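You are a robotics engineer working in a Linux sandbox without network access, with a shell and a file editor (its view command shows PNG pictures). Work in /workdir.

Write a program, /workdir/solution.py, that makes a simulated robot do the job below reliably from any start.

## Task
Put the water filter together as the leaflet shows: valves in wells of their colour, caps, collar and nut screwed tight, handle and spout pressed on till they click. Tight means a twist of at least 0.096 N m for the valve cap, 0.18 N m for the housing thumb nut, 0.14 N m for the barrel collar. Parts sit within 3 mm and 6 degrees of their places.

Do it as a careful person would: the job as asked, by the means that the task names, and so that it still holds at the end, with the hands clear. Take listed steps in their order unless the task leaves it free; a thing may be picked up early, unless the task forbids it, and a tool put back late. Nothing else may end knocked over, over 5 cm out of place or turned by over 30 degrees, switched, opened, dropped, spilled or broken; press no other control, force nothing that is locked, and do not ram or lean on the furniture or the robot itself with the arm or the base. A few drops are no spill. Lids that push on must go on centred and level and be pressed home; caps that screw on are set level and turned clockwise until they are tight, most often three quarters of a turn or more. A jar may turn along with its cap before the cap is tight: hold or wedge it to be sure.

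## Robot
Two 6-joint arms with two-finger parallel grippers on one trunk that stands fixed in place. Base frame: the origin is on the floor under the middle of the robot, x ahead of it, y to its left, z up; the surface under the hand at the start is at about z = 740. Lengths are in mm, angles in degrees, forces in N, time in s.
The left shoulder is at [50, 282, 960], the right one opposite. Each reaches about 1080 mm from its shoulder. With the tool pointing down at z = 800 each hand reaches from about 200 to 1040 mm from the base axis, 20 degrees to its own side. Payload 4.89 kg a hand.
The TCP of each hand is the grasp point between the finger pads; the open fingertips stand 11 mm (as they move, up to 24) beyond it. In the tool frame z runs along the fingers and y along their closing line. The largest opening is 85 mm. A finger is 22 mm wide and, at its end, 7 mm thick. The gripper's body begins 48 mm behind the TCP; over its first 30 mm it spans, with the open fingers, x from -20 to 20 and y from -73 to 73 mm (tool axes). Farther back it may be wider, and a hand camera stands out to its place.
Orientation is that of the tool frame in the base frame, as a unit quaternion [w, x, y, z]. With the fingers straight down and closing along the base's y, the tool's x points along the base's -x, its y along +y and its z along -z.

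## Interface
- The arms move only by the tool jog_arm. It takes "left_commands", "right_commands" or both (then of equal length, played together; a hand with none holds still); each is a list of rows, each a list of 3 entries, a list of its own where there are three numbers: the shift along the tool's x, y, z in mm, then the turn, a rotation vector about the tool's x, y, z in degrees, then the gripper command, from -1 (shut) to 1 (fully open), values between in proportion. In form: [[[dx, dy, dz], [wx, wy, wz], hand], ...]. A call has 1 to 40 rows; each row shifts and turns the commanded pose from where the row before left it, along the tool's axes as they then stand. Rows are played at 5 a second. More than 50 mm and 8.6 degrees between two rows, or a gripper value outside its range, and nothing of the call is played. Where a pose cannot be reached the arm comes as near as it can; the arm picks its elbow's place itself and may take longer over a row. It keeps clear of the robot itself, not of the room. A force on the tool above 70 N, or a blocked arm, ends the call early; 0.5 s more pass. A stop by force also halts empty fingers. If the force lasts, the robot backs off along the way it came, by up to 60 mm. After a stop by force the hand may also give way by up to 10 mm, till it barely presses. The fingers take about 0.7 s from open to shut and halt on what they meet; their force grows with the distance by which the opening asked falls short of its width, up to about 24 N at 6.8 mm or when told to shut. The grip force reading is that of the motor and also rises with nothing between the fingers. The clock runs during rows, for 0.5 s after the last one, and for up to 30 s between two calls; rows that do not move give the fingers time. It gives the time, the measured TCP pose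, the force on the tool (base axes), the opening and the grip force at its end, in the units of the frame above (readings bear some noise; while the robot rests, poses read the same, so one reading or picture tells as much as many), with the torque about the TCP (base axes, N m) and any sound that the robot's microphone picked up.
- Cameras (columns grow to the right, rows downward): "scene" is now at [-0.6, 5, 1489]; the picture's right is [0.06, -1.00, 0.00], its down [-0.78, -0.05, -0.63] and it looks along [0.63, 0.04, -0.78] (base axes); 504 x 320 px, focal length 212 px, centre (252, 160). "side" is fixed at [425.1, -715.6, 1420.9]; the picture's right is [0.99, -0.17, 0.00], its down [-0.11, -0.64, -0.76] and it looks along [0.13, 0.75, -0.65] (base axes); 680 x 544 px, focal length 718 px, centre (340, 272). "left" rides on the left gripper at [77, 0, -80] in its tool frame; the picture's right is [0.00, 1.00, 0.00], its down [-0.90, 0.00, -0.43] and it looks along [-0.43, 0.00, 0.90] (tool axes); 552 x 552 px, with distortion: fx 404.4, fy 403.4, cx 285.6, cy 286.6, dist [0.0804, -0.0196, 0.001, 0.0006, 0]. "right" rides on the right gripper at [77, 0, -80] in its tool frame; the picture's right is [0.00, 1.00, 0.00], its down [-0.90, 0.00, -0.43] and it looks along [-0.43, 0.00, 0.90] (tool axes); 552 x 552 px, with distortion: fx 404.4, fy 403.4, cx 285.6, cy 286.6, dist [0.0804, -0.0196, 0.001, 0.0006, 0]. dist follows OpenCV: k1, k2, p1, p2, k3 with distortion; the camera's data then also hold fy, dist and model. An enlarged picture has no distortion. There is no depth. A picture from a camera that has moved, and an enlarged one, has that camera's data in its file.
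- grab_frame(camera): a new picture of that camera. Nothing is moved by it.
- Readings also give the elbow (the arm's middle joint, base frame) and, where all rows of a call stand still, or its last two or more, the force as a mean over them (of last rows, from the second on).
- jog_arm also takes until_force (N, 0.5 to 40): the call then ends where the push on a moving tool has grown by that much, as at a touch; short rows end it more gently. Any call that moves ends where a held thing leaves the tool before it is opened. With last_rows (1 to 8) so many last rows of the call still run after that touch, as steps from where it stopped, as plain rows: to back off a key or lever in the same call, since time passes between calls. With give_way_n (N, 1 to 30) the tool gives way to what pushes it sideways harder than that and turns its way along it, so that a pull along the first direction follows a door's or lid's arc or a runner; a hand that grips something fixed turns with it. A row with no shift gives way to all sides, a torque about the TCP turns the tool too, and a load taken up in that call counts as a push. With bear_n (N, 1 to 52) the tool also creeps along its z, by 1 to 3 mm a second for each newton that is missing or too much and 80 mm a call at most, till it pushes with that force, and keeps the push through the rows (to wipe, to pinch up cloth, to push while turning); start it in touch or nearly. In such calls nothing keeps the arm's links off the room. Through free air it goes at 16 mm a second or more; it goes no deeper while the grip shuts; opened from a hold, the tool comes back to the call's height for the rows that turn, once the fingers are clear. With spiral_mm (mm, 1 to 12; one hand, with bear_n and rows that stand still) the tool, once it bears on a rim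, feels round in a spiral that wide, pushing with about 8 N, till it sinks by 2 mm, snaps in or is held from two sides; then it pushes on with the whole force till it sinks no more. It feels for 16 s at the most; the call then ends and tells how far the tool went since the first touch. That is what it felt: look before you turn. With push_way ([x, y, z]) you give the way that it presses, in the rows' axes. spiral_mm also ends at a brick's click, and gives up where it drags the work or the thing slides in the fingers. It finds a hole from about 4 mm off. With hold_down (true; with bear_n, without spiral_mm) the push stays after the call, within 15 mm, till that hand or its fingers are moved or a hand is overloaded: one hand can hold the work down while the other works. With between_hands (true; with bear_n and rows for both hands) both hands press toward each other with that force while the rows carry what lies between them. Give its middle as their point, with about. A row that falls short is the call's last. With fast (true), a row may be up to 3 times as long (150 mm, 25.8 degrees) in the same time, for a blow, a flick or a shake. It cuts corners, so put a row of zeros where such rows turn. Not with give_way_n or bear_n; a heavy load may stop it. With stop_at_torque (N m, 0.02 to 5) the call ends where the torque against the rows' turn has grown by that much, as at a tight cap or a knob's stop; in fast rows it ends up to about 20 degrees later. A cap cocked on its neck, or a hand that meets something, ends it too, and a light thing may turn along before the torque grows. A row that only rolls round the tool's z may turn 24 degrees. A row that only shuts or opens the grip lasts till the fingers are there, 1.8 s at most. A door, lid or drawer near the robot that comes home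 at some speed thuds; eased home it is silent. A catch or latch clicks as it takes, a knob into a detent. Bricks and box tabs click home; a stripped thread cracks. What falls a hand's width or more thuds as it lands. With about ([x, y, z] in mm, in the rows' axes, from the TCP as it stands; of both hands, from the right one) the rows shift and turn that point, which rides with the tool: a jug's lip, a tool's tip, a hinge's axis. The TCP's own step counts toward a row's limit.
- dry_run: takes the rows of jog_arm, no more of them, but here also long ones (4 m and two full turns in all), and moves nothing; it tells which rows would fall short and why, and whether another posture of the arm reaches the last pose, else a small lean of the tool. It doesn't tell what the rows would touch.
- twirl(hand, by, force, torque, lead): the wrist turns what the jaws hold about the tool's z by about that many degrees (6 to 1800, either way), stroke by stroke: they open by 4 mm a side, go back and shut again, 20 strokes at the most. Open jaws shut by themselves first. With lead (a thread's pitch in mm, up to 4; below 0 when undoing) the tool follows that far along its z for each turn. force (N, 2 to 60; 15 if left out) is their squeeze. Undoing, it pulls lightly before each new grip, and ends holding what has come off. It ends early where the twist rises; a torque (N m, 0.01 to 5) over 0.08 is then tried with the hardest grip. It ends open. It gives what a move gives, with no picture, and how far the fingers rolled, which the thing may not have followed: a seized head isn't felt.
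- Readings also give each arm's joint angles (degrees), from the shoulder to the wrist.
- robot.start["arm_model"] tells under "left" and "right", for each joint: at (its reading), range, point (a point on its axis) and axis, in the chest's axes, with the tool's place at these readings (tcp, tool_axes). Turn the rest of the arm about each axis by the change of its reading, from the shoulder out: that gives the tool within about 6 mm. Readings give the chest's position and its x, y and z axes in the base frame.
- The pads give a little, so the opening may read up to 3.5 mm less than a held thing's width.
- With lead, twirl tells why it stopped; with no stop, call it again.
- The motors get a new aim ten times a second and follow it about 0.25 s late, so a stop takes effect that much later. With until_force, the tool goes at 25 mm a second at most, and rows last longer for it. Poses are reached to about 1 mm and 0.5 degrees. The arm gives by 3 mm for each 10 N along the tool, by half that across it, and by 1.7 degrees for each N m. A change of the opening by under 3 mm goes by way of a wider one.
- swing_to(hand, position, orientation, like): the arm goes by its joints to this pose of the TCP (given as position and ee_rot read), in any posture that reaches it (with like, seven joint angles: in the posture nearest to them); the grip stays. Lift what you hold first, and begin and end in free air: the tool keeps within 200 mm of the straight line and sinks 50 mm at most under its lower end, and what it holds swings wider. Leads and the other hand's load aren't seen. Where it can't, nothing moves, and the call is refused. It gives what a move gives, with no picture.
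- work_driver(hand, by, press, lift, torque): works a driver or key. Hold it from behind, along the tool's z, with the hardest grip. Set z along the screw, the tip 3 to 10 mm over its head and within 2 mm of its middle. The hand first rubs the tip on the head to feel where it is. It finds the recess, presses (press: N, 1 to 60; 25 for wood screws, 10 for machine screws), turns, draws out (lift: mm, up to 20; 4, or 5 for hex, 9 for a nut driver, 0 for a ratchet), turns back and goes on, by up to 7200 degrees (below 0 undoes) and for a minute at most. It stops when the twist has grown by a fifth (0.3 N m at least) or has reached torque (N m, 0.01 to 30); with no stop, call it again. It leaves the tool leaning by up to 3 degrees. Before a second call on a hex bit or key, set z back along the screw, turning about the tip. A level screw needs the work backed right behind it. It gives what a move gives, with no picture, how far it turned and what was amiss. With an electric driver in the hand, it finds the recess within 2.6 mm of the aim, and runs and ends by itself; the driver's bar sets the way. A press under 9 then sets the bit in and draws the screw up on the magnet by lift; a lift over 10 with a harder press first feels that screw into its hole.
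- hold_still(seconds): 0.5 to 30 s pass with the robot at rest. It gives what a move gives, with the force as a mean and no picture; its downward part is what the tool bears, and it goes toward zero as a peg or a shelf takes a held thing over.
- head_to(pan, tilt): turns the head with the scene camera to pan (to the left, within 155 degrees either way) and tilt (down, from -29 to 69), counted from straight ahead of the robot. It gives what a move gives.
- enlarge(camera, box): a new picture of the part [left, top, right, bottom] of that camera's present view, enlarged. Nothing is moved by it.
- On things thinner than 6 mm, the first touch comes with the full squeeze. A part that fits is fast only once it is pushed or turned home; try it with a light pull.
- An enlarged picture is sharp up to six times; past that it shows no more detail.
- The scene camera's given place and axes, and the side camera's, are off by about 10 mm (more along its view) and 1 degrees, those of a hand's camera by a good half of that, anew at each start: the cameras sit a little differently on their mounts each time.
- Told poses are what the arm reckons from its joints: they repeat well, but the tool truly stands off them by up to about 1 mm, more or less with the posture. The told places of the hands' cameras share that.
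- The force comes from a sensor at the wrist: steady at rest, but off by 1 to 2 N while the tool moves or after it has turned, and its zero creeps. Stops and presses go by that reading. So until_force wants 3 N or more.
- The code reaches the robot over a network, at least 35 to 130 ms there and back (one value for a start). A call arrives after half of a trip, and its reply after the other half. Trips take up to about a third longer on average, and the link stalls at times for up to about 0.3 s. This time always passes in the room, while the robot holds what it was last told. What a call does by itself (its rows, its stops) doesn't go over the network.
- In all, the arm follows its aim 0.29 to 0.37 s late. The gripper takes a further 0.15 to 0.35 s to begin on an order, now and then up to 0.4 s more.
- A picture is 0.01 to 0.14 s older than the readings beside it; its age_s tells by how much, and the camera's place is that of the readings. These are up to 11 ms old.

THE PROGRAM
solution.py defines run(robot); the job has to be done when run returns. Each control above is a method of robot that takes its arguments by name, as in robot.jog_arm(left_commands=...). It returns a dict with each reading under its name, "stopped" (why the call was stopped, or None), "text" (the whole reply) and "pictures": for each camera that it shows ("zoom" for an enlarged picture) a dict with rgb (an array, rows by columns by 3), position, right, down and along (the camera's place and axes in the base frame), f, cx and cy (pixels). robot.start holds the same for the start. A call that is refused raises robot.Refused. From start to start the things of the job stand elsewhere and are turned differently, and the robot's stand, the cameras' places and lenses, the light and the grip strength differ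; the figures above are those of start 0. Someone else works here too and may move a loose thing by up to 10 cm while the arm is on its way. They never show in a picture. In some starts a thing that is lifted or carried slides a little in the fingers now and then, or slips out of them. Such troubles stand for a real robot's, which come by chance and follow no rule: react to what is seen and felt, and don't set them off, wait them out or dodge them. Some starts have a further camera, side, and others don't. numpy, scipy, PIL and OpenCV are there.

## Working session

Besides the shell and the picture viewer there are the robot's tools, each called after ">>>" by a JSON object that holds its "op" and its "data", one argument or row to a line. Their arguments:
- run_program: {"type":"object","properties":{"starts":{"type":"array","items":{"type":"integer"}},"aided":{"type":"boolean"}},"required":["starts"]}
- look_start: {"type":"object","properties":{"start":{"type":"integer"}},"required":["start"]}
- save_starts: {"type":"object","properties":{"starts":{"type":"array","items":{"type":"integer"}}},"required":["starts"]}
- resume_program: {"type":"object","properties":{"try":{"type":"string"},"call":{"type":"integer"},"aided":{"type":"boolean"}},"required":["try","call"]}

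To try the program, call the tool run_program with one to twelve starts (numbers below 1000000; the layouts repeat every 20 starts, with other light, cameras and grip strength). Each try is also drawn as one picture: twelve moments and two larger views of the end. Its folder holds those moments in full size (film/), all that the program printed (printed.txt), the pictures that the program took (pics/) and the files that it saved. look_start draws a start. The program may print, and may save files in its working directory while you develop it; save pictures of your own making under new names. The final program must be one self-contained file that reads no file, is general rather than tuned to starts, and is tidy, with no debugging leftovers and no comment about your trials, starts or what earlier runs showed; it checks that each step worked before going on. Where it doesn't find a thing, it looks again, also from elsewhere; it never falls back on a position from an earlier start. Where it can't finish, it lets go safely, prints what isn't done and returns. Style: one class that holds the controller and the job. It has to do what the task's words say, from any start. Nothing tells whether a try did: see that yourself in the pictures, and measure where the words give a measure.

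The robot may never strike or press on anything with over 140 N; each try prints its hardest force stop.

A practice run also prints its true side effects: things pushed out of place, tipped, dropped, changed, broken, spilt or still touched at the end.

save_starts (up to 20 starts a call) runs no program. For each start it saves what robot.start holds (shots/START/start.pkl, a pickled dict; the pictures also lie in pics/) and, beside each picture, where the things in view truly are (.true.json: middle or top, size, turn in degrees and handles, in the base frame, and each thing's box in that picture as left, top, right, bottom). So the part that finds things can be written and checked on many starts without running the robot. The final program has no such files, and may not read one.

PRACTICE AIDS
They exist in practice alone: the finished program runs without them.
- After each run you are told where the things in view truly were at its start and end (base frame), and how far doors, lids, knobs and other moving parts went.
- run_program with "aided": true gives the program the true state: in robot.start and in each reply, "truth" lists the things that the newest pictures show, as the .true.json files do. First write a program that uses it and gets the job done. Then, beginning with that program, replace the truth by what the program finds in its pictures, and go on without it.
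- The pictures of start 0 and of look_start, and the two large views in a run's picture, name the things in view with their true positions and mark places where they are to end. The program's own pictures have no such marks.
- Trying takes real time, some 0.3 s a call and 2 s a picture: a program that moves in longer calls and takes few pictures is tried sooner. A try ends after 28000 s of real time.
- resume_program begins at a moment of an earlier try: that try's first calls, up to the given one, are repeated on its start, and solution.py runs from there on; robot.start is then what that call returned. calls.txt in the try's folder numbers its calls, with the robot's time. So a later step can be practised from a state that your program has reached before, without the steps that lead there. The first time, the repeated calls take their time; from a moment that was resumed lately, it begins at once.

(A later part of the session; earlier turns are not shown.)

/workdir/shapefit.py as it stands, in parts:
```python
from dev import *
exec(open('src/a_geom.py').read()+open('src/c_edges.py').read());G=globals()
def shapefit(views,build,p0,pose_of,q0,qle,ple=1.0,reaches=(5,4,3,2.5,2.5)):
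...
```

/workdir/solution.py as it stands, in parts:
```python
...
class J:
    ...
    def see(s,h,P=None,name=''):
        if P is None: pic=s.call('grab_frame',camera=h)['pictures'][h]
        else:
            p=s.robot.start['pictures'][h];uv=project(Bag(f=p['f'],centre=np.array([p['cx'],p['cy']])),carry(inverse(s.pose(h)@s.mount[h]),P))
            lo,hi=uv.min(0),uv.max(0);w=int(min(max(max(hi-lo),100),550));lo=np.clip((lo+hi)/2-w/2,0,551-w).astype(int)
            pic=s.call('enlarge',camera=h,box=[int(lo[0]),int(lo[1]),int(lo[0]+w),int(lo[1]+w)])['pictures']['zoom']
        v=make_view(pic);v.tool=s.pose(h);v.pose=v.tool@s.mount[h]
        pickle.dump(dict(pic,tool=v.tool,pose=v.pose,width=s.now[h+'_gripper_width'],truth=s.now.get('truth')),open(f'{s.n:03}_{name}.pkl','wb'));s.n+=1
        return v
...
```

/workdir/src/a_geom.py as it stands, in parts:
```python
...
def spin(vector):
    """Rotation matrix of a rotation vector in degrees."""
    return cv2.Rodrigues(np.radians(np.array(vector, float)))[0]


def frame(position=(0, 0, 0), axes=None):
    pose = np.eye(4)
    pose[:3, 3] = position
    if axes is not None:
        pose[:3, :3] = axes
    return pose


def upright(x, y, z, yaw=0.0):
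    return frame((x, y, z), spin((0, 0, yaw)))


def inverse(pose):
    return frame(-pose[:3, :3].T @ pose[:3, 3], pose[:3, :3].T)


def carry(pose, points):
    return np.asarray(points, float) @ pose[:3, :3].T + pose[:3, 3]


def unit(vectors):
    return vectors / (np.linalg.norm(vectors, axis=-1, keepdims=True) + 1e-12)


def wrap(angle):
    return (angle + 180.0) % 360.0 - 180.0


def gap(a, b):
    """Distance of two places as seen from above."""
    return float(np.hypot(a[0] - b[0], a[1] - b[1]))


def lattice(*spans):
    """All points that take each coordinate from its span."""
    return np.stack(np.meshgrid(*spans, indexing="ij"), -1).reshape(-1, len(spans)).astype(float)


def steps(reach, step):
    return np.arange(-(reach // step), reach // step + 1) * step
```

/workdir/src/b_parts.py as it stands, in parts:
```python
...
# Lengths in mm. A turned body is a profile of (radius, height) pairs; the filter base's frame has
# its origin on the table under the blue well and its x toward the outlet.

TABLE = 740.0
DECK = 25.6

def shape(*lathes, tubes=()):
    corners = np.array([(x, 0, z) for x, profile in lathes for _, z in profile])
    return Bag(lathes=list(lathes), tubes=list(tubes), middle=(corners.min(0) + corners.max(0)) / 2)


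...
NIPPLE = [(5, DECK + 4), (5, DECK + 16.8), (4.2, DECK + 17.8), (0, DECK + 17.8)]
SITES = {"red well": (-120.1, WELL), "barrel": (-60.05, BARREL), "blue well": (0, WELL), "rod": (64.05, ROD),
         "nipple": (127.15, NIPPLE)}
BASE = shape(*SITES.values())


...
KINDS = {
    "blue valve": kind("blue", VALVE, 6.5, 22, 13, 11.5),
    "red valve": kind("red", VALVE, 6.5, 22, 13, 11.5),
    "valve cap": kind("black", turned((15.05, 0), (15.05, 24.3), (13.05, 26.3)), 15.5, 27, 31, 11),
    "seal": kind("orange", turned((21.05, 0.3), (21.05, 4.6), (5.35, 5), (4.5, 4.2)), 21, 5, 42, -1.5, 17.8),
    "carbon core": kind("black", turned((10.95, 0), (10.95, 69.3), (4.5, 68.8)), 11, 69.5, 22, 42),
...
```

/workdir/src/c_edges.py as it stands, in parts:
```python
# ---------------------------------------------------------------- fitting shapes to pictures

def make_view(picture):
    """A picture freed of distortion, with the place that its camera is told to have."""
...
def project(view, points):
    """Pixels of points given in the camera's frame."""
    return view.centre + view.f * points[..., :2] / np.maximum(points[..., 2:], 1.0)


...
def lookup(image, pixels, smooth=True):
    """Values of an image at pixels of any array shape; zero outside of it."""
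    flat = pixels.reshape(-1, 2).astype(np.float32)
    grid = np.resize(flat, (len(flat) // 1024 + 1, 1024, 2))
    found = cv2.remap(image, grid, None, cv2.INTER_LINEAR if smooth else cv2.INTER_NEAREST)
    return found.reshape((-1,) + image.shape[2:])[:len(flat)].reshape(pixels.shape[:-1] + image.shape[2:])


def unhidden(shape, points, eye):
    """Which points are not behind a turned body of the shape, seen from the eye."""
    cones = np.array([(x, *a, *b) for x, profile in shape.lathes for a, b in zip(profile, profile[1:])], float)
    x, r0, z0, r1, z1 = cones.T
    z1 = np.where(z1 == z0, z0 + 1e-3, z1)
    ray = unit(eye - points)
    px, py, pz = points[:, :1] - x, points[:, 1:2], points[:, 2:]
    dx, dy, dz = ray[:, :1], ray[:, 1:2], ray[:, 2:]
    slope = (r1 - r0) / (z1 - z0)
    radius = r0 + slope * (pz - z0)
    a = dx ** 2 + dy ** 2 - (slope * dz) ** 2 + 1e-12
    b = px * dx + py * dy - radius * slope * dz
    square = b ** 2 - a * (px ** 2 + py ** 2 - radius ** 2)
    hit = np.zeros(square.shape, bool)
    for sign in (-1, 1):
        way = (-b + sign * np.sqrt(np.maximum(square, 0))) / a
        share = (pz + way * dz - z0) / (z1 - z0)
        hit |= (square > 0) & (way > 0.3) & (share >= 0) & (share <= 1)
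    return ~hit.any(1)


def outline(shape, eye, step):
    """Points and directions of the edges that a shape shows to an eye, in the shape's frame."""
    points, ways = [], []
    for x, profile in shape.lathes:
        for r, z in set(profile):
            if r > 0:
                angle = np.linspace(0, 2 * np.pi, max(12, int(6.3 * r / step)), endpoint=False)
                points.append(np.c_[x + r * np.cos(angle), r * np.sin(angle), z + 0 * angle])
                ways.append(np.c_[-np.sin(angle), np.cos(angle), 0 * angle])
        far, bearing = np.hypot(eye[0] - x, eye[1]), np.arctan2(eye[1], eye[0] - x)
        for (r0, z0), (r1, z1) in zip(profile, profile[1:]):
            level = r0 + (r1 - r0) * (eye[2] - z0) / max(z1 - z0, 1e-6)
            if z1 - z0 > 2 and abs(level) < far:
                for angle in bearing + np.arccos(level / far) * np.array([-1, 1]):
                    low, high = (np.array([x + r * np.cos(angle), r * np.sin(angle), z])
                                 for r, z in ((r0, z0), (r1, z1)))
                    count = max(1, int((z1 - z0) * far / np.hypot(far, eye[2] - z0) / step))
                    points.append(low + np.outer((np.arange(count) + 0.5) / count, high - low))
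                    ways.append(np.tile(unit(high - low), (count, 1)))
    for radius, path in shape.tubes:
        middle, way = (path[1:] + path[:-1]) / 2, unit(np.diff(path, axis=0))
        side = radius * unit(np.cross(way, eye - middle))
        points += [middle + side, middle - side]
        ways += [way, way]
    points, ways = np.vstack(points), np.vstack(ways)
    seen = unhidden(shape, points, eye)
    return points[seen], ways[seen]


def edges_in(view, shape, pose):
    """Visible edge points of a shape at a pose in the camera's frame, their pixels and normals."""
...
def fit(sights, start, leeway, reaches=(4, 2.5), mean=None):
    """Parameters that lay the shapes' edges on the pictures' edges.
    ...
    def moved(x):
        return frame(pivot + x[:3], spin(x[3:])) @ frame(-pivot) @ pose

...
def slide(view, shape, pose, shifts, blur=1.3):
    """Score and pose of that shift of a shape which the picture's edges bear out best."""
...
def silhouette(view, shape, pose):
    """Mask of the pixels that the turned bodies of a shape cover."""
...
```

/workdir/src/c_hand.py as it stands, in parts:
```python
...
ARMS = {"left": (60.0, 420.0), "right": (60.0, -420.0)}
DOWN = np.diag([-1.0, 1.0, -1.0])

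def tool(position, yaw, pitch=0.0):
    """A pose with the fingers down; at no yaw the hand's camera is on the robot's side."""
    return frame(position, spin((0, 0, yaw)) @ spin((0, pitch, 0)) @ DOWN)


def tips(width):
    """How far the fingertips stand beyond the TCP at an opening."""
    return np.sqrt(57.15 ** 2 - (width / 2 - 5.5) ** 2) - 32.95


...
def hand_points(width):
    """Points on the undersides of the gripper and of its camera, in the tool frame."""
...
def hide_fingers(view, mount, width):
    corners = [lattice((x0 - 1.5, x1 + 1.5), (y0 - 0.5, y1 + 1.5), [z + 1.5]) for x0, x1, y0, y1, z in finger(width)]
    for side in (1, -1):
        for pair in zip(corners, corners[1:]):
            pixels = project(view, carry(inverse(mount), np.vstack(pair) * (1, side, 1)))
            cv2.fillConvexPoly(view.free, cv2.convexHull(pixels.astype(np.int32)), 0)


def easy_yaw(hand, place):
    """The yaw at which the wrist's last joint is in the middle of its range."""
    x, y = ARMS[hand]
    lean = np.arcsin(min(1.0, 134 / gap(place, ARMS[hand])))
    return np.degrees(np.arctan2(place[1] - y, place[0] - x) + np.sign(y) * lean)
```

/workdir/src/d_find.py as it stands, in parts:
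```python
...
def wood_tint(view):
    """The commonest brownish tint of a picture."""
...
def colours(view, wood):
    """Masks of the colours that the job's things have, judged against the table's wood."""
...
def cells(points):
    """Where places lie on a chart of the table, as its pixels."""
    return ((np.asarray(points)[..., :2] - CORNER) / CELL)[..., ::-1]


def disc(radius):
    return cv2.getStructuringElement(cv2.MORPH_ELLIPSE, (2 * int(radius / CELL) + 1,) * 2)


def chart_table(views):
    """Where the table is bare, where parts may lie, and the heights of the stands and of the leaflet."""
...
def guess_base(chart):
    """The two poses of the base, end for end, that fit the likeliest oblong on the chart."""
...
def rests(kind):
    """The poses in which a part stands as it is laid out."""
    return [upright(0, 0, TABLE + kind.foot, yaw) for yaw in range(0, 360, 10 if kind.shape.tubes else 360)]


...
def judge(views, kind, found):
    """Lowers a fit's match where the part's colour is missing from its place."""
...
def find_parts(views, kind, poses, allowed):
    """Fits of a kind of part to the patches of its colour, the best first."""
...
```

View /workdir/v/m.png

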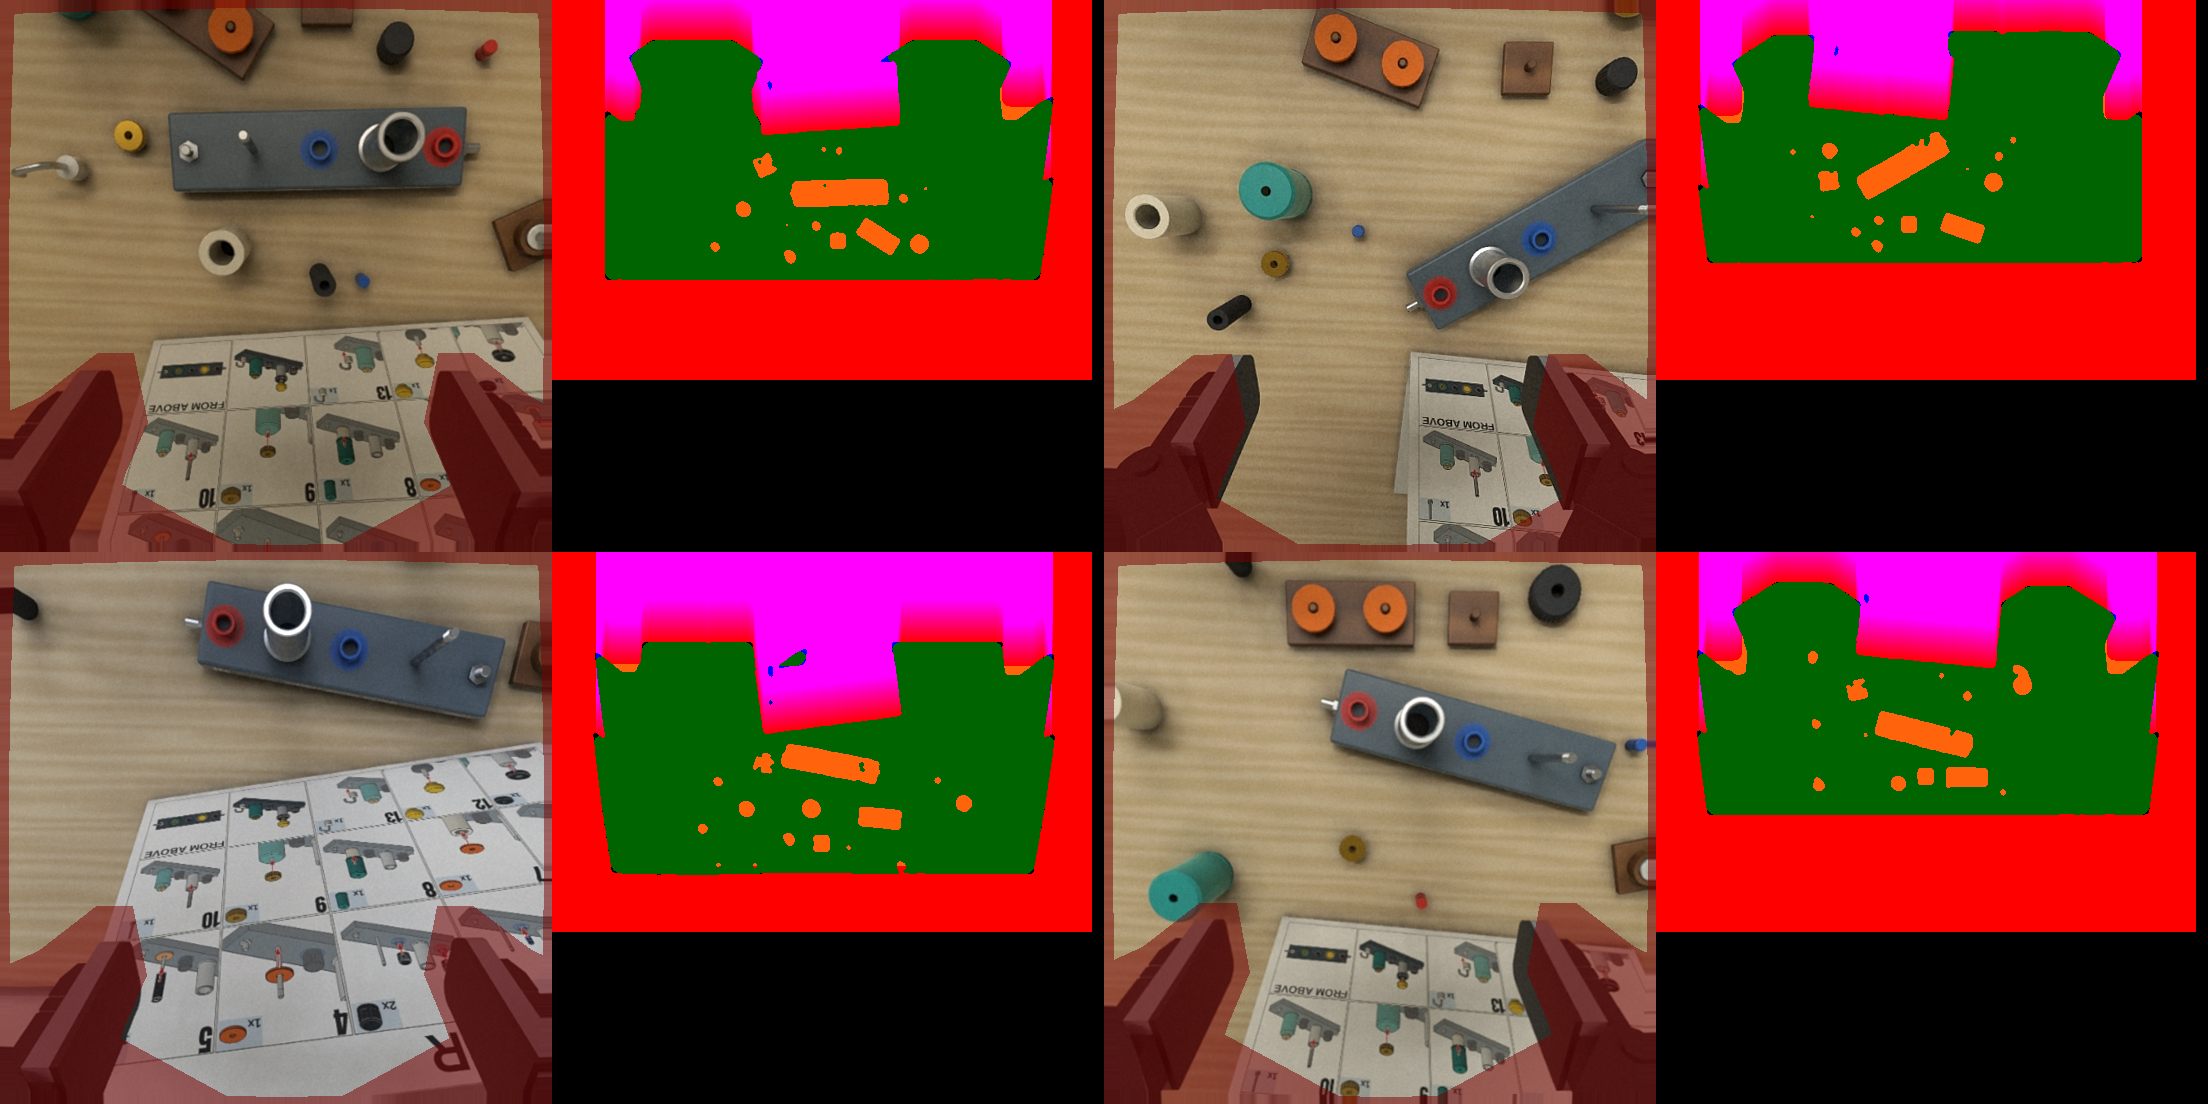

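```bash
cd /workdir && python - <<'E'
s=open('src/b_parts.py').read()
s=s.replace('''def shape(*lathes, tubes=()):
''','''def shape(*lathes, tubes=(), hiders=()):
    """Turned bodies (x, profile) and bent tubes (radius, path); hiders are bodies that only block the view."""
''').replace("tubes=list(tubes), middle=","tubes=list(tubes), hiders=list(hiders),\n               middle=")
s=s.replace('BASE = shape(*SITES.values())\n','')
s+='''def step(name, site, seat, gates, thread=None, snaps=False, free_at=None):
    """A step of the leaflet, with heights of the part's bottom over the deck.

    The part meets a mouth at each gate, the first being the top of its site, and ends at its seat.
    With free_at the hand can bring it no lower, and it slides the rest of the way.
    """
    return Bag(name=name, kind=KINDS[name], site=site, seat=seat, gates=gates, thread=thread, snaps=snaps,
               free_at=free_at)


CAP_THREAD = Bag(start=6.9, pitch=3.0, turns=2, tight=0.096)
NUT_THREAD = Bag(start=93.2, pitch=1.5, turns=6, tight=0.18)
COLLAR_THREAD = Bag(start=74.5, pitch=3.0, turns=3, tight=0.14)
STEPS = [
    step("blue valve", "blue well", 0.4, [9.4]),
    step("red valve", "red well", 0.4, [9.4]),
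    step("valve cap", "blue well", 0.4, [22.4, 9.4], CAP_THREAD),
    step("valve cap", "red well", 0.4, [22.4, 9.4], CAP_THREAD),
    step("seal", "rod", 0.4, [97.3], free_at=34),
    step("carbon core", "rod", 5.4, [97.3]),
    step("ceramic element", "rod", 5.4, [97.3, 74.7]),
    step("seal", "rod", 75.4, [97.3], free_at=78),
    step("filter housing", "rod", 0.4, [97.3, 80, 17]),
    step("housing thumb nut", "rod", 84.4, [97.3], NUT_THREAD),
    step("piston", "barrel", 0.4, [75]),
    step("barrel collar", "barrel", 65.4, [112.6, 99, 75], COLLAR_THREAD),
    step("pump handle", "barrel", 98.6, [112.6], snaps=True),
    step("spout", "nipple", 4.0, [17.8], snaps=True),
]


def assembly(done, only=None):
    """The shape of the base with the parts of the done steps on it; only a site's or a step's edges count."""
    bodies = [(site, None, lathe) for site, lathe in SITES.items()]
    for one in done:
        profile = [(r, z + DECK + one.seat) for r, z in one.kind.shape.lathes[0][1]]
        bodies.append((one.site, one, (SITES[one.site][0], profile)))
    counts = [only is None or only is one or only == site for site, one, _ in bodies]
    return shape(*[body[2] for body, count in zip(bodies, counts) if count],
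                 hiders=[body[2] for body, count in zip(bodies, counts) if not count])


'''
open('src/b_parts.py','w').write(s)
s=open('src/c_edges.py').read()
s=s.replace('''    cones = np.array([(x, *a, *b) for x, profile in shape.lathes for a, b in zip(profile, profile[1:])], float)
    x, r0, z0, r1, z1 = cones.T''','''    cones = [(x, *a, *b) for x, profile in shape.lathes + shape.hiders for a, b in zip(profile, profile[1:])]
    x, r0, z0, r1, z1 = np.array(cones, float).T''')
s=s.replace('def outline(shape, eye, step):','def outline(shape, eye, spacing):').replace('6.3 * r / step','6.3 * r / spacing').replace('eye[2] - z0) / step))','eye[2] - z0) / spacing))')
open('src/c_edges.py','w').write(s)
for f in ('a_geom','d_find'):
    s=open(f'src/{f}.py').read()
    s=s.replace('''def steps(reach, step):
    return np.arange(-(reach // step), reach // step + 1) * step''','''def spread(reach, spacing):
    return np.arange(-(reach // spacing), reach // spacing + 1) * spacing''').replace('steps(','spread(')
    open(f'src/{f}.py','w').write(s)
s=open('src/a_geom.py').read()
s=s.replace('''def frame(''','''def turn_of(axes):
    """Rotation vector in degrees of a rotation matrix."""
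    return np.degrees(Rotation.from_matrix(axes).as_rotvec())


def heading(axes):
    return float(np.degrees(np.arctan2(axes[1, 0], axes[0, 0])))


def frame(''').replace('''def inverse(''','''def at_height(pose, z):
    return frame((*pose[:2, 3], z), pose[:3, :3])


def inverse(''')
open('src/a_geom.py','w').write(s)
s=open('src/c_hand.py').read()
s+='''def bearing_of(hand, pose):
    """A tool pose as position, lean and yaw, the yaw counted within the range of the wrist."""
    along = pose[:3, 2]
    lean = unit(np.cross((0, 0, -1), along)) * np.degrees(np.arccos(np.clip(-along[2], -1, 1)))
    easy = easy_yaw(hand, pose[:3, 3] - WRIST * along)
    return np.r_[pose[:3, 3], lean, easy + wrap(heading(spin(-lean) @ pose[:3, :3] @ DOWN) - easy)]


def wrist_turn(hand, pose):
    return bearing_of(hand, pose)[6] - easy_yaw(hand, pose[:3, 3] - WRIST * pose[:3, 2])


def between(hand, poses, stride, turn=18.0):
    """Poses along a chain of poses, at most a stride (mm) and a turn (degrees) apart, eased at both ends."""
    marks = np.array([bearing_of(hand, pose) for pose in poses])
    change = np.diff(marks, axis=0)
    lengths = np.maximum(np.linalg.norm(change[:, :3], axis=1) / stride, np.linalg.norm(change[:, 3:], axis=1) / turn)
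    along = np.r_[0, np.cumsum(lengths + 1e-6)]
    shares = np.cumsum([0, 0.5] + [1] * int(along[-1]) + [0.5])
    stops = np.array([np.interp(shares / shares[-1] * along[-1], along, column) for column in marks.T]).T
    return [frame(stop[:3], spin(stop[3:6]) @ spin((0, 0, stop[6])) @ DOWN) for stop in stops]


'''
s=s.replace('DOWN = np','WRIST = 242.0\nDOWN = np')
open('src/c_hand.py','w').write(s)
E
cat > src/e_job.py <<'E'
# ---------------------------------------------------------------- the job

STILL = ((0, 0, 0), (0, 0, 0))
HIGH = TABLE + 215


class Mishap(Exception):
    """Something did not go as planned."""


class FilterJob:
    """Drives the robot through the leaflet."""

    def __init__(self, robot):
        self.robot = robot
        self.now = dict(robot.start)
        self.lens = {hand: make_view(robot.start["pictures"][hand]) for hand in ARMS}
        self.mount = {hand: inverse(self.pose(hand)) @ self.lens[hand].told for hand in ARMS}
        self.opening = dict.fromkeys(ARMS, 85.0)
        self.held = dict.fromkeys(ARMS)
        self.wood = {}
        self.chart = self.base = None
        self.things, self.done = [], []

    # ------------------------------------------------------------ moving

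    def call(self, name, **arguments):
        reply = getattr(self.robot, name)(**arguments)
        self.now.update(reply)
        return reply

    def pose(self, hand):
        w, x, y, z = self.now[f"{hand}_ee_rot"]
        return frame(self.now[f"{hand}_position"], Rotation.from_quat([x, y, z, w]).as_matrix())

    def width(self, hand):
        return self.now[f"{hand}_gripper_width"]

    def jog(self, hand, rows, **options):
        """Plays rows of (shift, turn) and sees to it that a held part is still there."""
        grip = float(np.clip(self.opening[hand] / 42.5 - 1, -1, 1))
        rows = [[np.array(shift, float).tolist(), np.array(turn, float).tolist(), grip] for shift, turn in rows]
        for first in range(0, len(rows), 40):
            reply = self.call("jog_arm", **{f"{hand}_commands": rows[first:first + 40]}, **options)
            held = self.held[hand]
            if held and (self.width(hand) < 0.5 * held.width or "left the tool" in (reply["stopped"] or "")):
                self.held[hand] = None
                raise Mishap(f"the {held.name} slipped out of the fingers")
            if reply["stopped"]:
                break
        return reply

    def move(self, hand, *goals, stride=45.0, **options):
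        way = between(hand, [self.pose(hand), *goals], stride)
        links = [inverse(a) @ b for a, b in zip(way, way[1:])]
        rows = [(link[:3, 3], turn_of(link[:3, :3])) for link in links]
        if max(np.linalg.norm(turn) for _, turn in rows) > 8.5:
            options["fast"] = True
        reply = self.jog(hand, rows + [STILL], **options)
        if reply["stopped"] or np.linalg.norm(self.pose(hand)[:3, 3] - goals[-1][:3, 3]) > 12:
            raise Mishap(f"the {hand} hand did not get to its place ({reply['stopped']})")

    def grip(self, hand, opening):
        self.opening[hand] = opening
        self.jog(hand, [STILL])

    def heights(self, without=None):
        """The chart of heights with the base and the loose parts drawn in."""
        heights = self.chart.heights.copy()
        posts = [(carry(self.base, (x, y, DECK)), 14) for x, y in lattice(spread(135, 15), spread(25, 25))]
        bodies = [(self.base, assembly(self.done))]
        bodies += [(thing.pose, KINDS[thing.name].shape) for thing in self.things if thing is not without]
        for pose, body in bodies:
            rings = [((x, 0, z), r) for x, profile in body.lathes for a, b in zip(profile, profile[1:])
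                     for r, z in np.linspace(a, b, 2 + int(abs(b[1] - a[1]) / 10))]
            rings += [(point, r) for r, path in body.tubes for point in path]
            posts += [(carry(pose, point) + (0, 0, r * np.hypot(*pose[:2, 2])), r) for point, r in rings]
        for place, radius in sorted(posts, key=lambda post: post[0][2]):
            cv2.circle(heights, tuple(int(round(c)) for c in cells(place)), int(round(radius / CELL)),
                       float(place[2] - TABLE), -1)
        return TABLE + np.maximum(heights, self.chart.heights)

    def travel(self, hand, goal):
        """Goes to a pose over whatever stands in between, around the leaflet if that is lower."""
        self.park(other(hand))
        start, held = self.pose(hand), self.held[hand]
        points = hand_points(max(self.width(hand), self.opening[hand]))
        if held:
            points = np.vstack([points, carry(held.pose, bulk(KINDS[held.name], 5))])
        heights = cv2.dilate(self.heights(), disc(12))
        near, far = sorted((start, goal), key=lambda pose: pose[0, 3])
        ways = []
        for corner in ([], [frame((near[0, 3], *far[1:3, 3]), far[:3, :3])]):
            way = between(hand, [at_height(pose, 0) for pose in (start, *corner, goal)], 12, 6)
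            spots = np.array([carry(pose, points) for pose in way])
            floor = (np.maximum(lookup(heights, cells(spots), False) + 20, TABLE + 50) - spots[..., 2]).max(1)
            floor = np.maximum.accumulate(np.maximum(floor, start[2, 3] if held else HIGH))
            floor = np.r_[floor[2:], floor[-1], floor[-1]]
            ways.append((floor[-1] + 40 * len(corner), [at_height(pose, z) for pose, z in zip(way, floor)]))
        self.move(hand, *min(ways, key=lambda way: way[0])[1], goal)

    def soar(self, hand, goal):
        """Goes to a pose that is above everything on the table."""
        start = self.pose(hand)
        back = min(0.0, 780 / gap(start[:3, 3], ARMS[hand]) - 1) * (start[:2, 3] - ARMS[hand])
        self.move(hand, at_height(start, max(start[2, 3], HIGH)), at_height(frame((*back, 0)) @ start, goal[2, 3]), goal)

    def park(self, hand):
        place = (400, 1.15 * ARMS[hand][1], TABLE + 350)
        if np.linalg.norm(self.pose(hand)[:3, 3] - place) > 20:
            self.soar(hand, tool(place, 0))

    # ------------------------------------------------------------ looking

    def see(self, hand, points=None):
        """A view from a hand's camera, enlarged to some points if these are given."""
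        if points is None:
            picture = self.call("grab_frame", camera=hand)["pictures"][hand]
        else:
            pixels = project(self.lens[hand], carry(inverse(self.pose(hand) @ self.mount[hand]), points))
            full = np.array(self.lens[hand].free.shape[::-1]) - 1
            side = int(np.clip(np.ptp(pixels, axis=0).max(), 100, full.min()))
            left, top = np.clip((pixels.min(0) + pixels.max(0) - side) / 2, 0, full - side).astype(int).tolist()
            picture = self.call("enlarge", camera=hand, box=[left, top, left + side, top + side])["pictures"]["zoom"]
        view = make_view(picture)
        view.hand, view.tool = hand, self.pose(hand)
        view.pose = view.tool @ self.mount[hand]
        hide_fingers(view, self.mount[hand], self.width(hand))
        if hand in self.wood:
            view.colours = colours(view, self.wood[hand])
        return view

    def sweep(self, shift=0.0):
        """Pictures of the whole table from above, and its chart."""
        views = []
        for hand in ARMS:
            self.park(other(hand))
            mine = []
            for x, y, pitch in ((700, 370, 14), (700, 90, 14), (450, 90, 25), (450, 370, 25)):
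                self.soar(hand, tool((x + shift, np.sign(ARMS[hand][1]) * (y + shift), TABLE + 350), 0, pitch))
                mine.append(self.see(hand))
            self.wood[hand] = np.median([wood_tint(view) for view in mine], axis=0)
            for view in mine:
                view.colours = colours(view, self.wood[hand])
            views += mine
        self.chart = chart_table(views)
        return views

    def find_base(self, views):
        body, fits = assembly(self.done), []
        for guess in guess_base(self.chart):
            for view in views:
                if edges_in(view, body, inverse(view.pose) @ guess).share > 0.6:
                    _, pose = slide(view, body, guess, lattice(spread(15, 1.5), spread(15, 1.5), [0]), 2)
                    fits.append(refine([view], body, pose, (5, 5, 5, 0, 0, 3), 8))
        best = max(fits, key=lambda found: found.match, default=None)
        if not best or best.match < 0.35:
            raise Mishap("the filter base was not seen")
        self.base = at_height(best.pose, TABLE)

    def calibrate(self, hand):
        """Measures how the hand's camera really sits, from pictures of the base taken all round it."""
        self.park(other(hand))
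        place, body, views = self.base[:2, 3], assembly([]), []
        self.soar(hand, tool((*place, TABLE + 320), easy_yaw(hand, place), 20))
        views.append(self.see(hand))
        for yaw, height in ((80, 190), (0, 190), (-80, 190), (-80, 310)):
            self.move(hand, tool((*place, TABLE + height), yaw))
            views.append(self.see(hand))

        def sight(view):
            return view, body, lambda x: inverse(view.pose @ frame(x[:3], spin(x[3:6]))) @ upright(*x[6:])

        found = fit([sight(view) for view in views], [0] * 6 + [*place, TABLE, heading(self.base)],
                    [5, 5, 5, 0.6, 0.6, 0.6, 6, 6, 0.01, 2], (24, 20, 16, 12, 8, 6, 4, 3, 2.5))
        if found.match < 0.5:
            raise Mishap(f"the {hand} camera could not be measured")
        self.mount[hand] = self.mount[hand] @ frame(found.x[:3], spin(found.x[3:6]))
        self.base = upright(*found.x[6:])

    def take_stock(self, views):
        """Lists the parts that are still to be fitted."""
        def allowed(place):
            x, y, _ = np.abs(carry(inverse(self.base), place))
            return lookup(self.chart.usable, cells([place]), False)[0] and (x > 146 or y > 40)

        for view in views:
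            view.pose = view.tool @ self.mount[view.hand]
        wanted, self.things = [one.name for one in STEPS[len(self.done):]], []
        fits = [(name, found) for name in set(wanted)
                for found in find_parts(views, KINDS[name], rests(KINDS[name]), allowed) if found.match > 0.45]
        for name, found in sorted(fits, key=lambda pair: -pair[1].match):
            if name in wanted and all(gap(found.pose[:3, 3], thing.pose[:3, 3]) > 15 for thing in self.things):
                wanted.remove(name)
                self.things.append(Bag(name=name, pose=found.pose))

    def survey(self, shift=0.0):
        views = self.sweep(shift)
        self.find_base(views)
        self.take_stock(views)

    def check_things(self, view):
        """Makes sure that no part in view has been moved."""
        for thing in self.things:
            body = KINDS[thing.name].shape
            mask = silhouette(view, body, thing.pose)
            if mask.any() and view.colours["wood"][mask > 0].mean() > 0.85:
                found = refine([view], body, thing.pose, (1, 1, 0, 0, 0, 0))
                if found.share > 0.95 and found.match < 0.2:
                    raise Mishap(f"the {thing.name} is no longer where it was")

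    def site(self, one, height):
        """The pose of a step's part with its bottom at a height over the deck."""
        return self.base @ frame((SITES[one.site][0], 0, DECK + height))

    # ------------------------------------------------------------ fetching

    def crowding(self, pose, opening, heights):
        """How much of the hand would be in things, or close to them."""
        spots = carry(pose, hand_points(opening))
        return sum(weight * np.clip(lookup(chart, cells(spots), False) + margin - spots[:, 2], 0, 5).sum()
                   for chart, margin, weight in zip(heights, (0, 3, 6), (1, 0.1, 0.01)))

    def best_grasp(self, hand, thing):
        kind, heights = KINDS[thing.name], self.heights(without=thing)
        heights = [cv2.dilate(heights, disc(margin)) for margin in (3, 9, 21)]
        place = carry(thing.pose, (0, 0, kind.hold + tips(kind.width)))
        yaws = heading(thing.pose) + 180 + np.array([0, 12, -12]) if kind.shape.tubes else spread(180, 10)
        grasps = [tool(place, yaw) for yaw in yaws if abs(wrap(yaw - easy_yaw(hand, place))) < 169]
        return min(grasps, key=lambda grasp: self.crowding(grasp, kind.width + 16, heights)
                   + abs(wrist_turn(hand, grasp)) / 300 * (not kind.shape.tubes))

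    def pick(self, hand, thing):
        kind, grasp = KINDS[thing.name], self.best_grasp(hand, thing)
        self.opening[hand] = 85.0
        self.travel(hand, at_height(grasp, HIGH))
        self.check_things(self.see(hand))
        self.opening[hand] = kind.width + 16
        above = frame((0, 0, kind.height - kind.hold + 25))
        self.move(hand, above @ grasp)
        view = self.see(hand, carry(thing.pose, bulk(kind, margin=10)))
        found = judge([view], kind, refine([view], kind.shape, thing.pose, (3, 3, 0, 0, 0, 3 * len(kind.shape.tubes))))
        if found.match < 0.25:
            raise Mishap(f"the {thing.name} is no longer where it was")
        grasp, thing.pose = frame(found.pose[:3, 3] - thing.pose[:3, 3]) @ grasp, found.pose
        self.move(hand, frame((0, 0, -15)) @ above @ grasp, grasp, stride=5, until_force=10)
        self.grip(hand, 0.0)
        if not -5 < self.width(hand) - kind.width < 3:
            raise Mishap(f"the fingers did not get hold of the {thing.name}")
        self.things = [rest for rest in self.things if rest is not thing]
        self.held[hand] = Bag(name=thing.name, width=self.width(hand), pose=inverse(self.pose(hand)) @ thing.pose)
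        self.move(hand, frame((0, 0, 25)) @ self.pose(hand), stride=10)

    def fetch(self, one):
        """Takes a step's part into a hand that reaches its site, and tells which."""
        goal = self.site(one, 0)[:3, 3]
        choices = [(max(gap(thing.pose[:3, 3], ARMS[hand]), gap(goal, ARMS[hand])), hand, thing)
                   for thing in self.things if thing.name == one.name for hand in ARMS]
        if not choices:
            raise Mishap(f"no {one.name} was seen")
        _, hand, thing = min(choices, key=lambda choice: choice[0])
        self.pick(hand, thing)
        return hand

    # ------------------------------------------------------------ fitting

    def working_yaw(self, hand, one):
        """A yaw of the hand that keeps the fingers off the site's neighbours and the camera's view clear."""
        place, along = self.site(one, 0)[:3, 3], heading(self.base)
        if one.kind.shape.tubes:
            return along - heading(DOWN @ self.held[hand].pose[:3, :3])
        offsets = {"red well": (40, 0, -30), "blue well": (220, 140)}.get(one.site, (140, -140, 40, -40))
        yaws = [along + offset for offset in offsets if abs(wrap(along + offset - easy_yaw(hand, place))) < 160]
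        return yaws[0] if "well" in one.site else min(yaws, key=lambda yaw: abs(wrap(yaw)))

    def holding_at(self, hand, place, yaw):
        """The tool's pose that has the held part upright with its bottom at a place."""
        held = self.held[hand].pose
        axes = tool(place, yaw)[:3, :3]
        axes = spin(np.degrees(np.cross(axes @ held[:3, 2], (0, 0, 1)))) @ axes
        return frame(place - axes @ held[:3, 3], axes)

    def level(self, hand):
        """Height of the held part's bottom over the deck."""
        return (self.pose(hand) @ self.held[hand].pose)[2, 3] - TABLE - DECK

    def measure_hold(self, hand, view):
        """Finds how the part sits in the fingers."""
        held = self.held[hand]
        body, pose = KINDS[held.name].shape, view.tool @ held.pose
        found = refine([view], body, pose, (1, 1, 1, 0, 0, 3 * len(body.tubes)))
        if found.match < 0.2:
            raise Mishap(f"the {held.name} could not be made out in the fingers")
        held.pose = inverse(view.tool) @ found.pose

    def offer(self, hand, one):
        """Brings the held part right over its site, measuring both in one picture."""
        kind, top, yaw = one.kind, one.gates[0], self.working_yaw(hand, one)
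        self.travel(hand, self.holding_at(hand, self.site(one, top + 22)[:3, 3], yaw) @ frame((-0.8 * kind.radius, 0, 0)))
        view = self.see(hand, np.vstack([carry(self.site(one, top - 8), lattice(*[(-20, 20)] * 3)),
                                         carry(self.pose(hand) @ self.held[hand].pose, bulk(kind))]))
        self.measure_hold(hand, view)
        view.free &= 1 - cv2.dilate(silhouette(view, kind.shape, view.tool @ self.held[hand].pose), np.ones((9, 9)))
        found = refine([view], assembly(self.done, one.site), self.base, (2, 2, 0, 0, 0, 0), 4)
        if found.match < 0.2:
            raise Mishap(f"the {one.site} is not where it was")
        self.base = found.pose
        yaw = self.working_yaw(hand, one)
        self.move(hand, self.holding_at(hand, self.site(one, top + 10)[:3, 3], yaw))
        self.move(hand, self.holding_at(hand, self.site(one, top + 3)[:3, 3], yaw))

    def sink(self, hand, one, goal, force):
        """Lowers the held part toward a level, slowly at the gates, until it pushes with a force."""
        level, rows = self.level(hand), []
        down = -self.pose(hand)[2, :3]
        while level > goal + 0.05:
            stride = 1.2 if any(-2 < level - gate < 7 for gate in [*one.gates, goal + 1]) else 4.5
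            rows.append((down * min(stride, level - goal), (0, 0, 0)))
            level -= stride
        return self.jog(hand, rows + [STILL], until_force=force)

    def insert(self, hand, one):
        """Lowers the part to where it is let go, screwed or pressed."""
        goal = one.free_at or (one.thread.start if one.thread else one.seat)
        enough = one.gates[0] - 4 if one.snaps else goal + 1.3
        for attempt in range(4):
            before = self.level(hand)
            self.sink(hand, one, goal - (0 if one.free_at else 2), 5)
            if self.level(hand) < enough:
                return
            if attempt and before - self.level(hand) < 1.5:
                self.jog(hand, [STILL] * 2, bear_n=8, spiral_mm=2.5)
        raise Mishap(f"the {one.name} does not go onto the {one.site}")

    def let_go(self, hand):
        """Opens the fingers a little and draws the hand up."""
        self.held[hand] = None
        self.grip(hand, min(85.0, self.width(hand) + 14))
        self.move(hand, frame((0, 0, 30)) @ self.pose(hand), at_height(self.pose(hand), HIGH + 10), stride=30)

    def inspect(self, hand, one):
        """Looks whether a step's part has stayed in its seat, and where the base now is."""
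        view = self.see(hand)
        found = refine([view], assembly(self.done + [one]), self.base, (3, 3, 0, 0, 0, 2), 6)
        if found.match > 0.3:
            self.base = found.pose
        found = refine([view], assembly(self.done + [one], one), self.base, (0, 0, 2, 0, 0, 0))
        if found.match < 0.25 or abs(found.x[2]) > 3:
            raise Mishap(f"the {one.name} was not seen in its seat")

    def install(self, one):
        hand = self.fetch(one)
        self.offer(hand, one)
        self.insert(hand, one)
        if one.thread:
            self.screw(hand, one)
        if one.snaps:
            self.press(hand, one)
        self.let_go(hand)
        self.inspect(hand, one)

    def work(self):
        views = self.sweep()
        self.find_base(views)
        for hand in ("right", "left"):
            self.calibrate(hand)
        self.take_stock(views)
        self.chart = chart_table(views)
        for one in STEPS:
            for attempt in range(3):
                try:
                    self.install(one)
                    break
                except Mishap as trouble:
                    print(trouble)
                    for hand in ARMS:
                        if self.pose(hand)[2, 3] < HIGH + 30:
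                            self.let_go(hand)
                        self.opening[hand] = 85.0
                    self.survey()
            else:
                return
            self.done.append(one)
        for hand in ARMS:
            self.park(hand)


def run(robot):
    FilterJob(robot).work()
E
cat >> src/c_hand.py <<'E'
def other(hand):
    return "left" if hand == "right" else "right"


E
cat >> src/b_parts.py <<'E'
def bulk(part, count=2, margin=0.0):
    """Points that fill the box around a kind of part."""
    reach = max([part.radius] + [radius + path[:, 0].max() for radius, path in part.shape.tubes])
    spans = (-part.radius, reach), (-part.radius, part.radius), (0, part.height)
    return lattice(*(np.linspace(low - margin, high + margin, count) for low, high in spans))


E
cat > z_dev.py <<'E'


# ================= dev only
import pickle, traceback, inspect as _ins
np.set_printoptions(precision=2,suppress=True,linewidth=200)
LOG=None
def log(*a): print(*a,file=LOG,flush=True)
_refine=refine
def refine(*a,**k):
    r=_refine(*a,**k);who=_ins.stack(0)[1].function
    if who not in('find_parts','find_base'): log('  fit',who,r.x,'m %.2f sh %.2f'%(r.match,r.share))
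    return r
class Dev(FilterJob):
    n=0;c=0
    def call(s,name,**k):
        r=super().call(name,**k);s.c+=1
        if name in('jog_arm','twirl','swing_to'):
            h=k.get('hand') or [x for x in ARMS if x+'_commands' in k][0]
            st=[f.function for f in _ins.stack(0)[1:6] if f.function not in('jog','install','work','run','call')][:3]
            extra=[l for l in r['text'].split('\n') if not l.startswith(('left','right','chest','head','time','truth'))]
            p=np.array(r[h+'_position']);p=p if s.base is None or not any(x in st for x in('sink','insert','screw','press','offer','stroke')) else carry(inverse(s.base),p)
            log(f"#{s.c} {r['time_s']}",h[0],'<'.join(st),len(k.get(h+'_commands',[])),p,('L%.1f'%s.level(h) if s.held[h] else ''),'F',r[h+'_force'],'T',r[h+'_ft_torque'],'w',r[h+'_gripper_width'],r[h+'_grip_force'],'j6',r[h+'_joint angles'][-1],' | '.join(extra)[:200])
        return r
    def see(s,h,points=None):
        v=super().see(h,points);who=_ins.stack(0)[1].function
        pickle.dump(dict(rgb=v.rgb.round().astype(np.uint8),f=v.f,centre=v.centre,free=v.free.copy(),tool=v.tool,pose=v.pose,hand=h,wood=s.wood.get(h),width=s.width(h),base=s.base,done=len(s.done),
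            held=s.held[h] and vars(s.held[h]).copy(),things=[vars(t).copy() for t in s.things],truth=s.now.get('truth')),open(f'{s.n:03}_{who}.pkl','wb'));log('  pic',s.n,who);s.n+=1
        return v
    def calibrate(s,h):
        m=s.mount[h];super().calibrate(h);d=inverse(m)@s.mount[h];log('mount',h,d[:3,3],turn_of(d[:3,:3]),'base',s.base[:3,3],heading(s.base))
    def take_stock(s,*a,**k):
        r=super().take_stock(*a,**k);log('stock',[(t.name,t.pose[:3,3].round(),round(float(np.degrees(np.arccos(np.clip(t.pose[2,2],-1,1)))))) for t in s.things]);return r
    def install(s,one,*a,**k):
        log('=====',one.name,one.site)
        try: return super().install(one,*a,**k)
        except Mishap as e: log('MISHAP',e);raise
def run(robot):
    global LOG
    LOG=open('log.txt','w')
    job=JOB(robot)
    try: job.work()
    except Exception: print(traceback.format_exc()[-900:])
    print('done',len(job.done),job.now['time_s'])
JOB=Dev
E
cat > z_exp.py <<'E'
class Exp(Dev):
    def screw(s,h,one):
        th=one.thread;w=s.width(h);held=s.held[h];total=0
        place=s.site(one,0)[:3,3];easy=easy_yaw(h,place);u=wrist_turn(h,s.pose(h))
        if 'well' in one.site:
            c=u-((u+easy-heading(s.base)+90)%180-90);hi,lo=min(c+44,165),max(c-44,-165)
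        else: hi,lo=150,-150
        def roll(a,per,lead,**k):
            n=int(abs(a)/per)+1
            return s.jog(h,[((0,0,lead*a/n/360),(0,0,a/n))]*n+[STILL]*k.pop('still',0),**k)
        def regrip():
            s.held[h]=None;s.grip(h,w+11);roll(wrist_turn(h,s.pose(h))-hi,23.9,0);s.grip(h,0)
        tz=lambda:s.now[h+'_ft_torque'][2]
        goal=th.turns*360-100
        while total<goal-1:
            a=min(wrist_turn(h,s.pose(h))-lo,goal-total);u=wrist_turn(h,s.pose(h))
            r=roll(a,23.9,th.pitch,stop_at_torque=0.08);total+=u-wrist_turn(h,s.pose(h))
            log('total',total);regrip()
            if r['stopped']: break
        s.jog(h,[((0,0,2.5),(0,0,0))]+[STILL]*2);t0=tz();log('zero',t0)
        for i in range(60):
            if wrist_turn(h,s.pose(h))-lo<10:
                s.jog(h,[((0,0,-2.5),(0,0,0))]);regrip();s.jog(h,[((0,0,2.5),(0,0,0))]+[STILL]*2)
            a=12 if abs(tz()-t0)<.06 else 3
            roll(a,13,th.pitch,still=2);total+=a;log('total',round(total),'twist',round(tz()-t0,3))
            if abs(tz()-t0)>th.tight*2.3: break
        s.jog(h,[((0,0,-2.5),(0,0,0))])
    def press(s,h,one):
        for f in(10,20,30):
            r=s.sink(h,one,one.seat-2-f*.3,f)
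            if 'heard' in r['text'] or s.level(h)<one.seat+.7: break
    def inspect(s,h,one):
        try: super().inspect(h,one)
        except Mishap as e: log('IGNORED',e);print('ignored',e)
        for t in s.now.get('truth') or []:
            if t['name'] in(one.name,'filter base'): log('    truth',t['name'],carry(inverse(s.base),t['centre']),t['yaw'],t['tilt'],t['foot_top_z'])
JOB=Exp
E
cat > build.sh <<'E'
#!/bin/sh
# build.sh [extra files]: solution.py = src/*.py + extras
cd /workdir && cat src/*.py "$@" > solution.py && python -c "import solution"
E
chmod +x build.sh; ./build.sh z_dev.py z_exp.py
```

```text
(no output)
```

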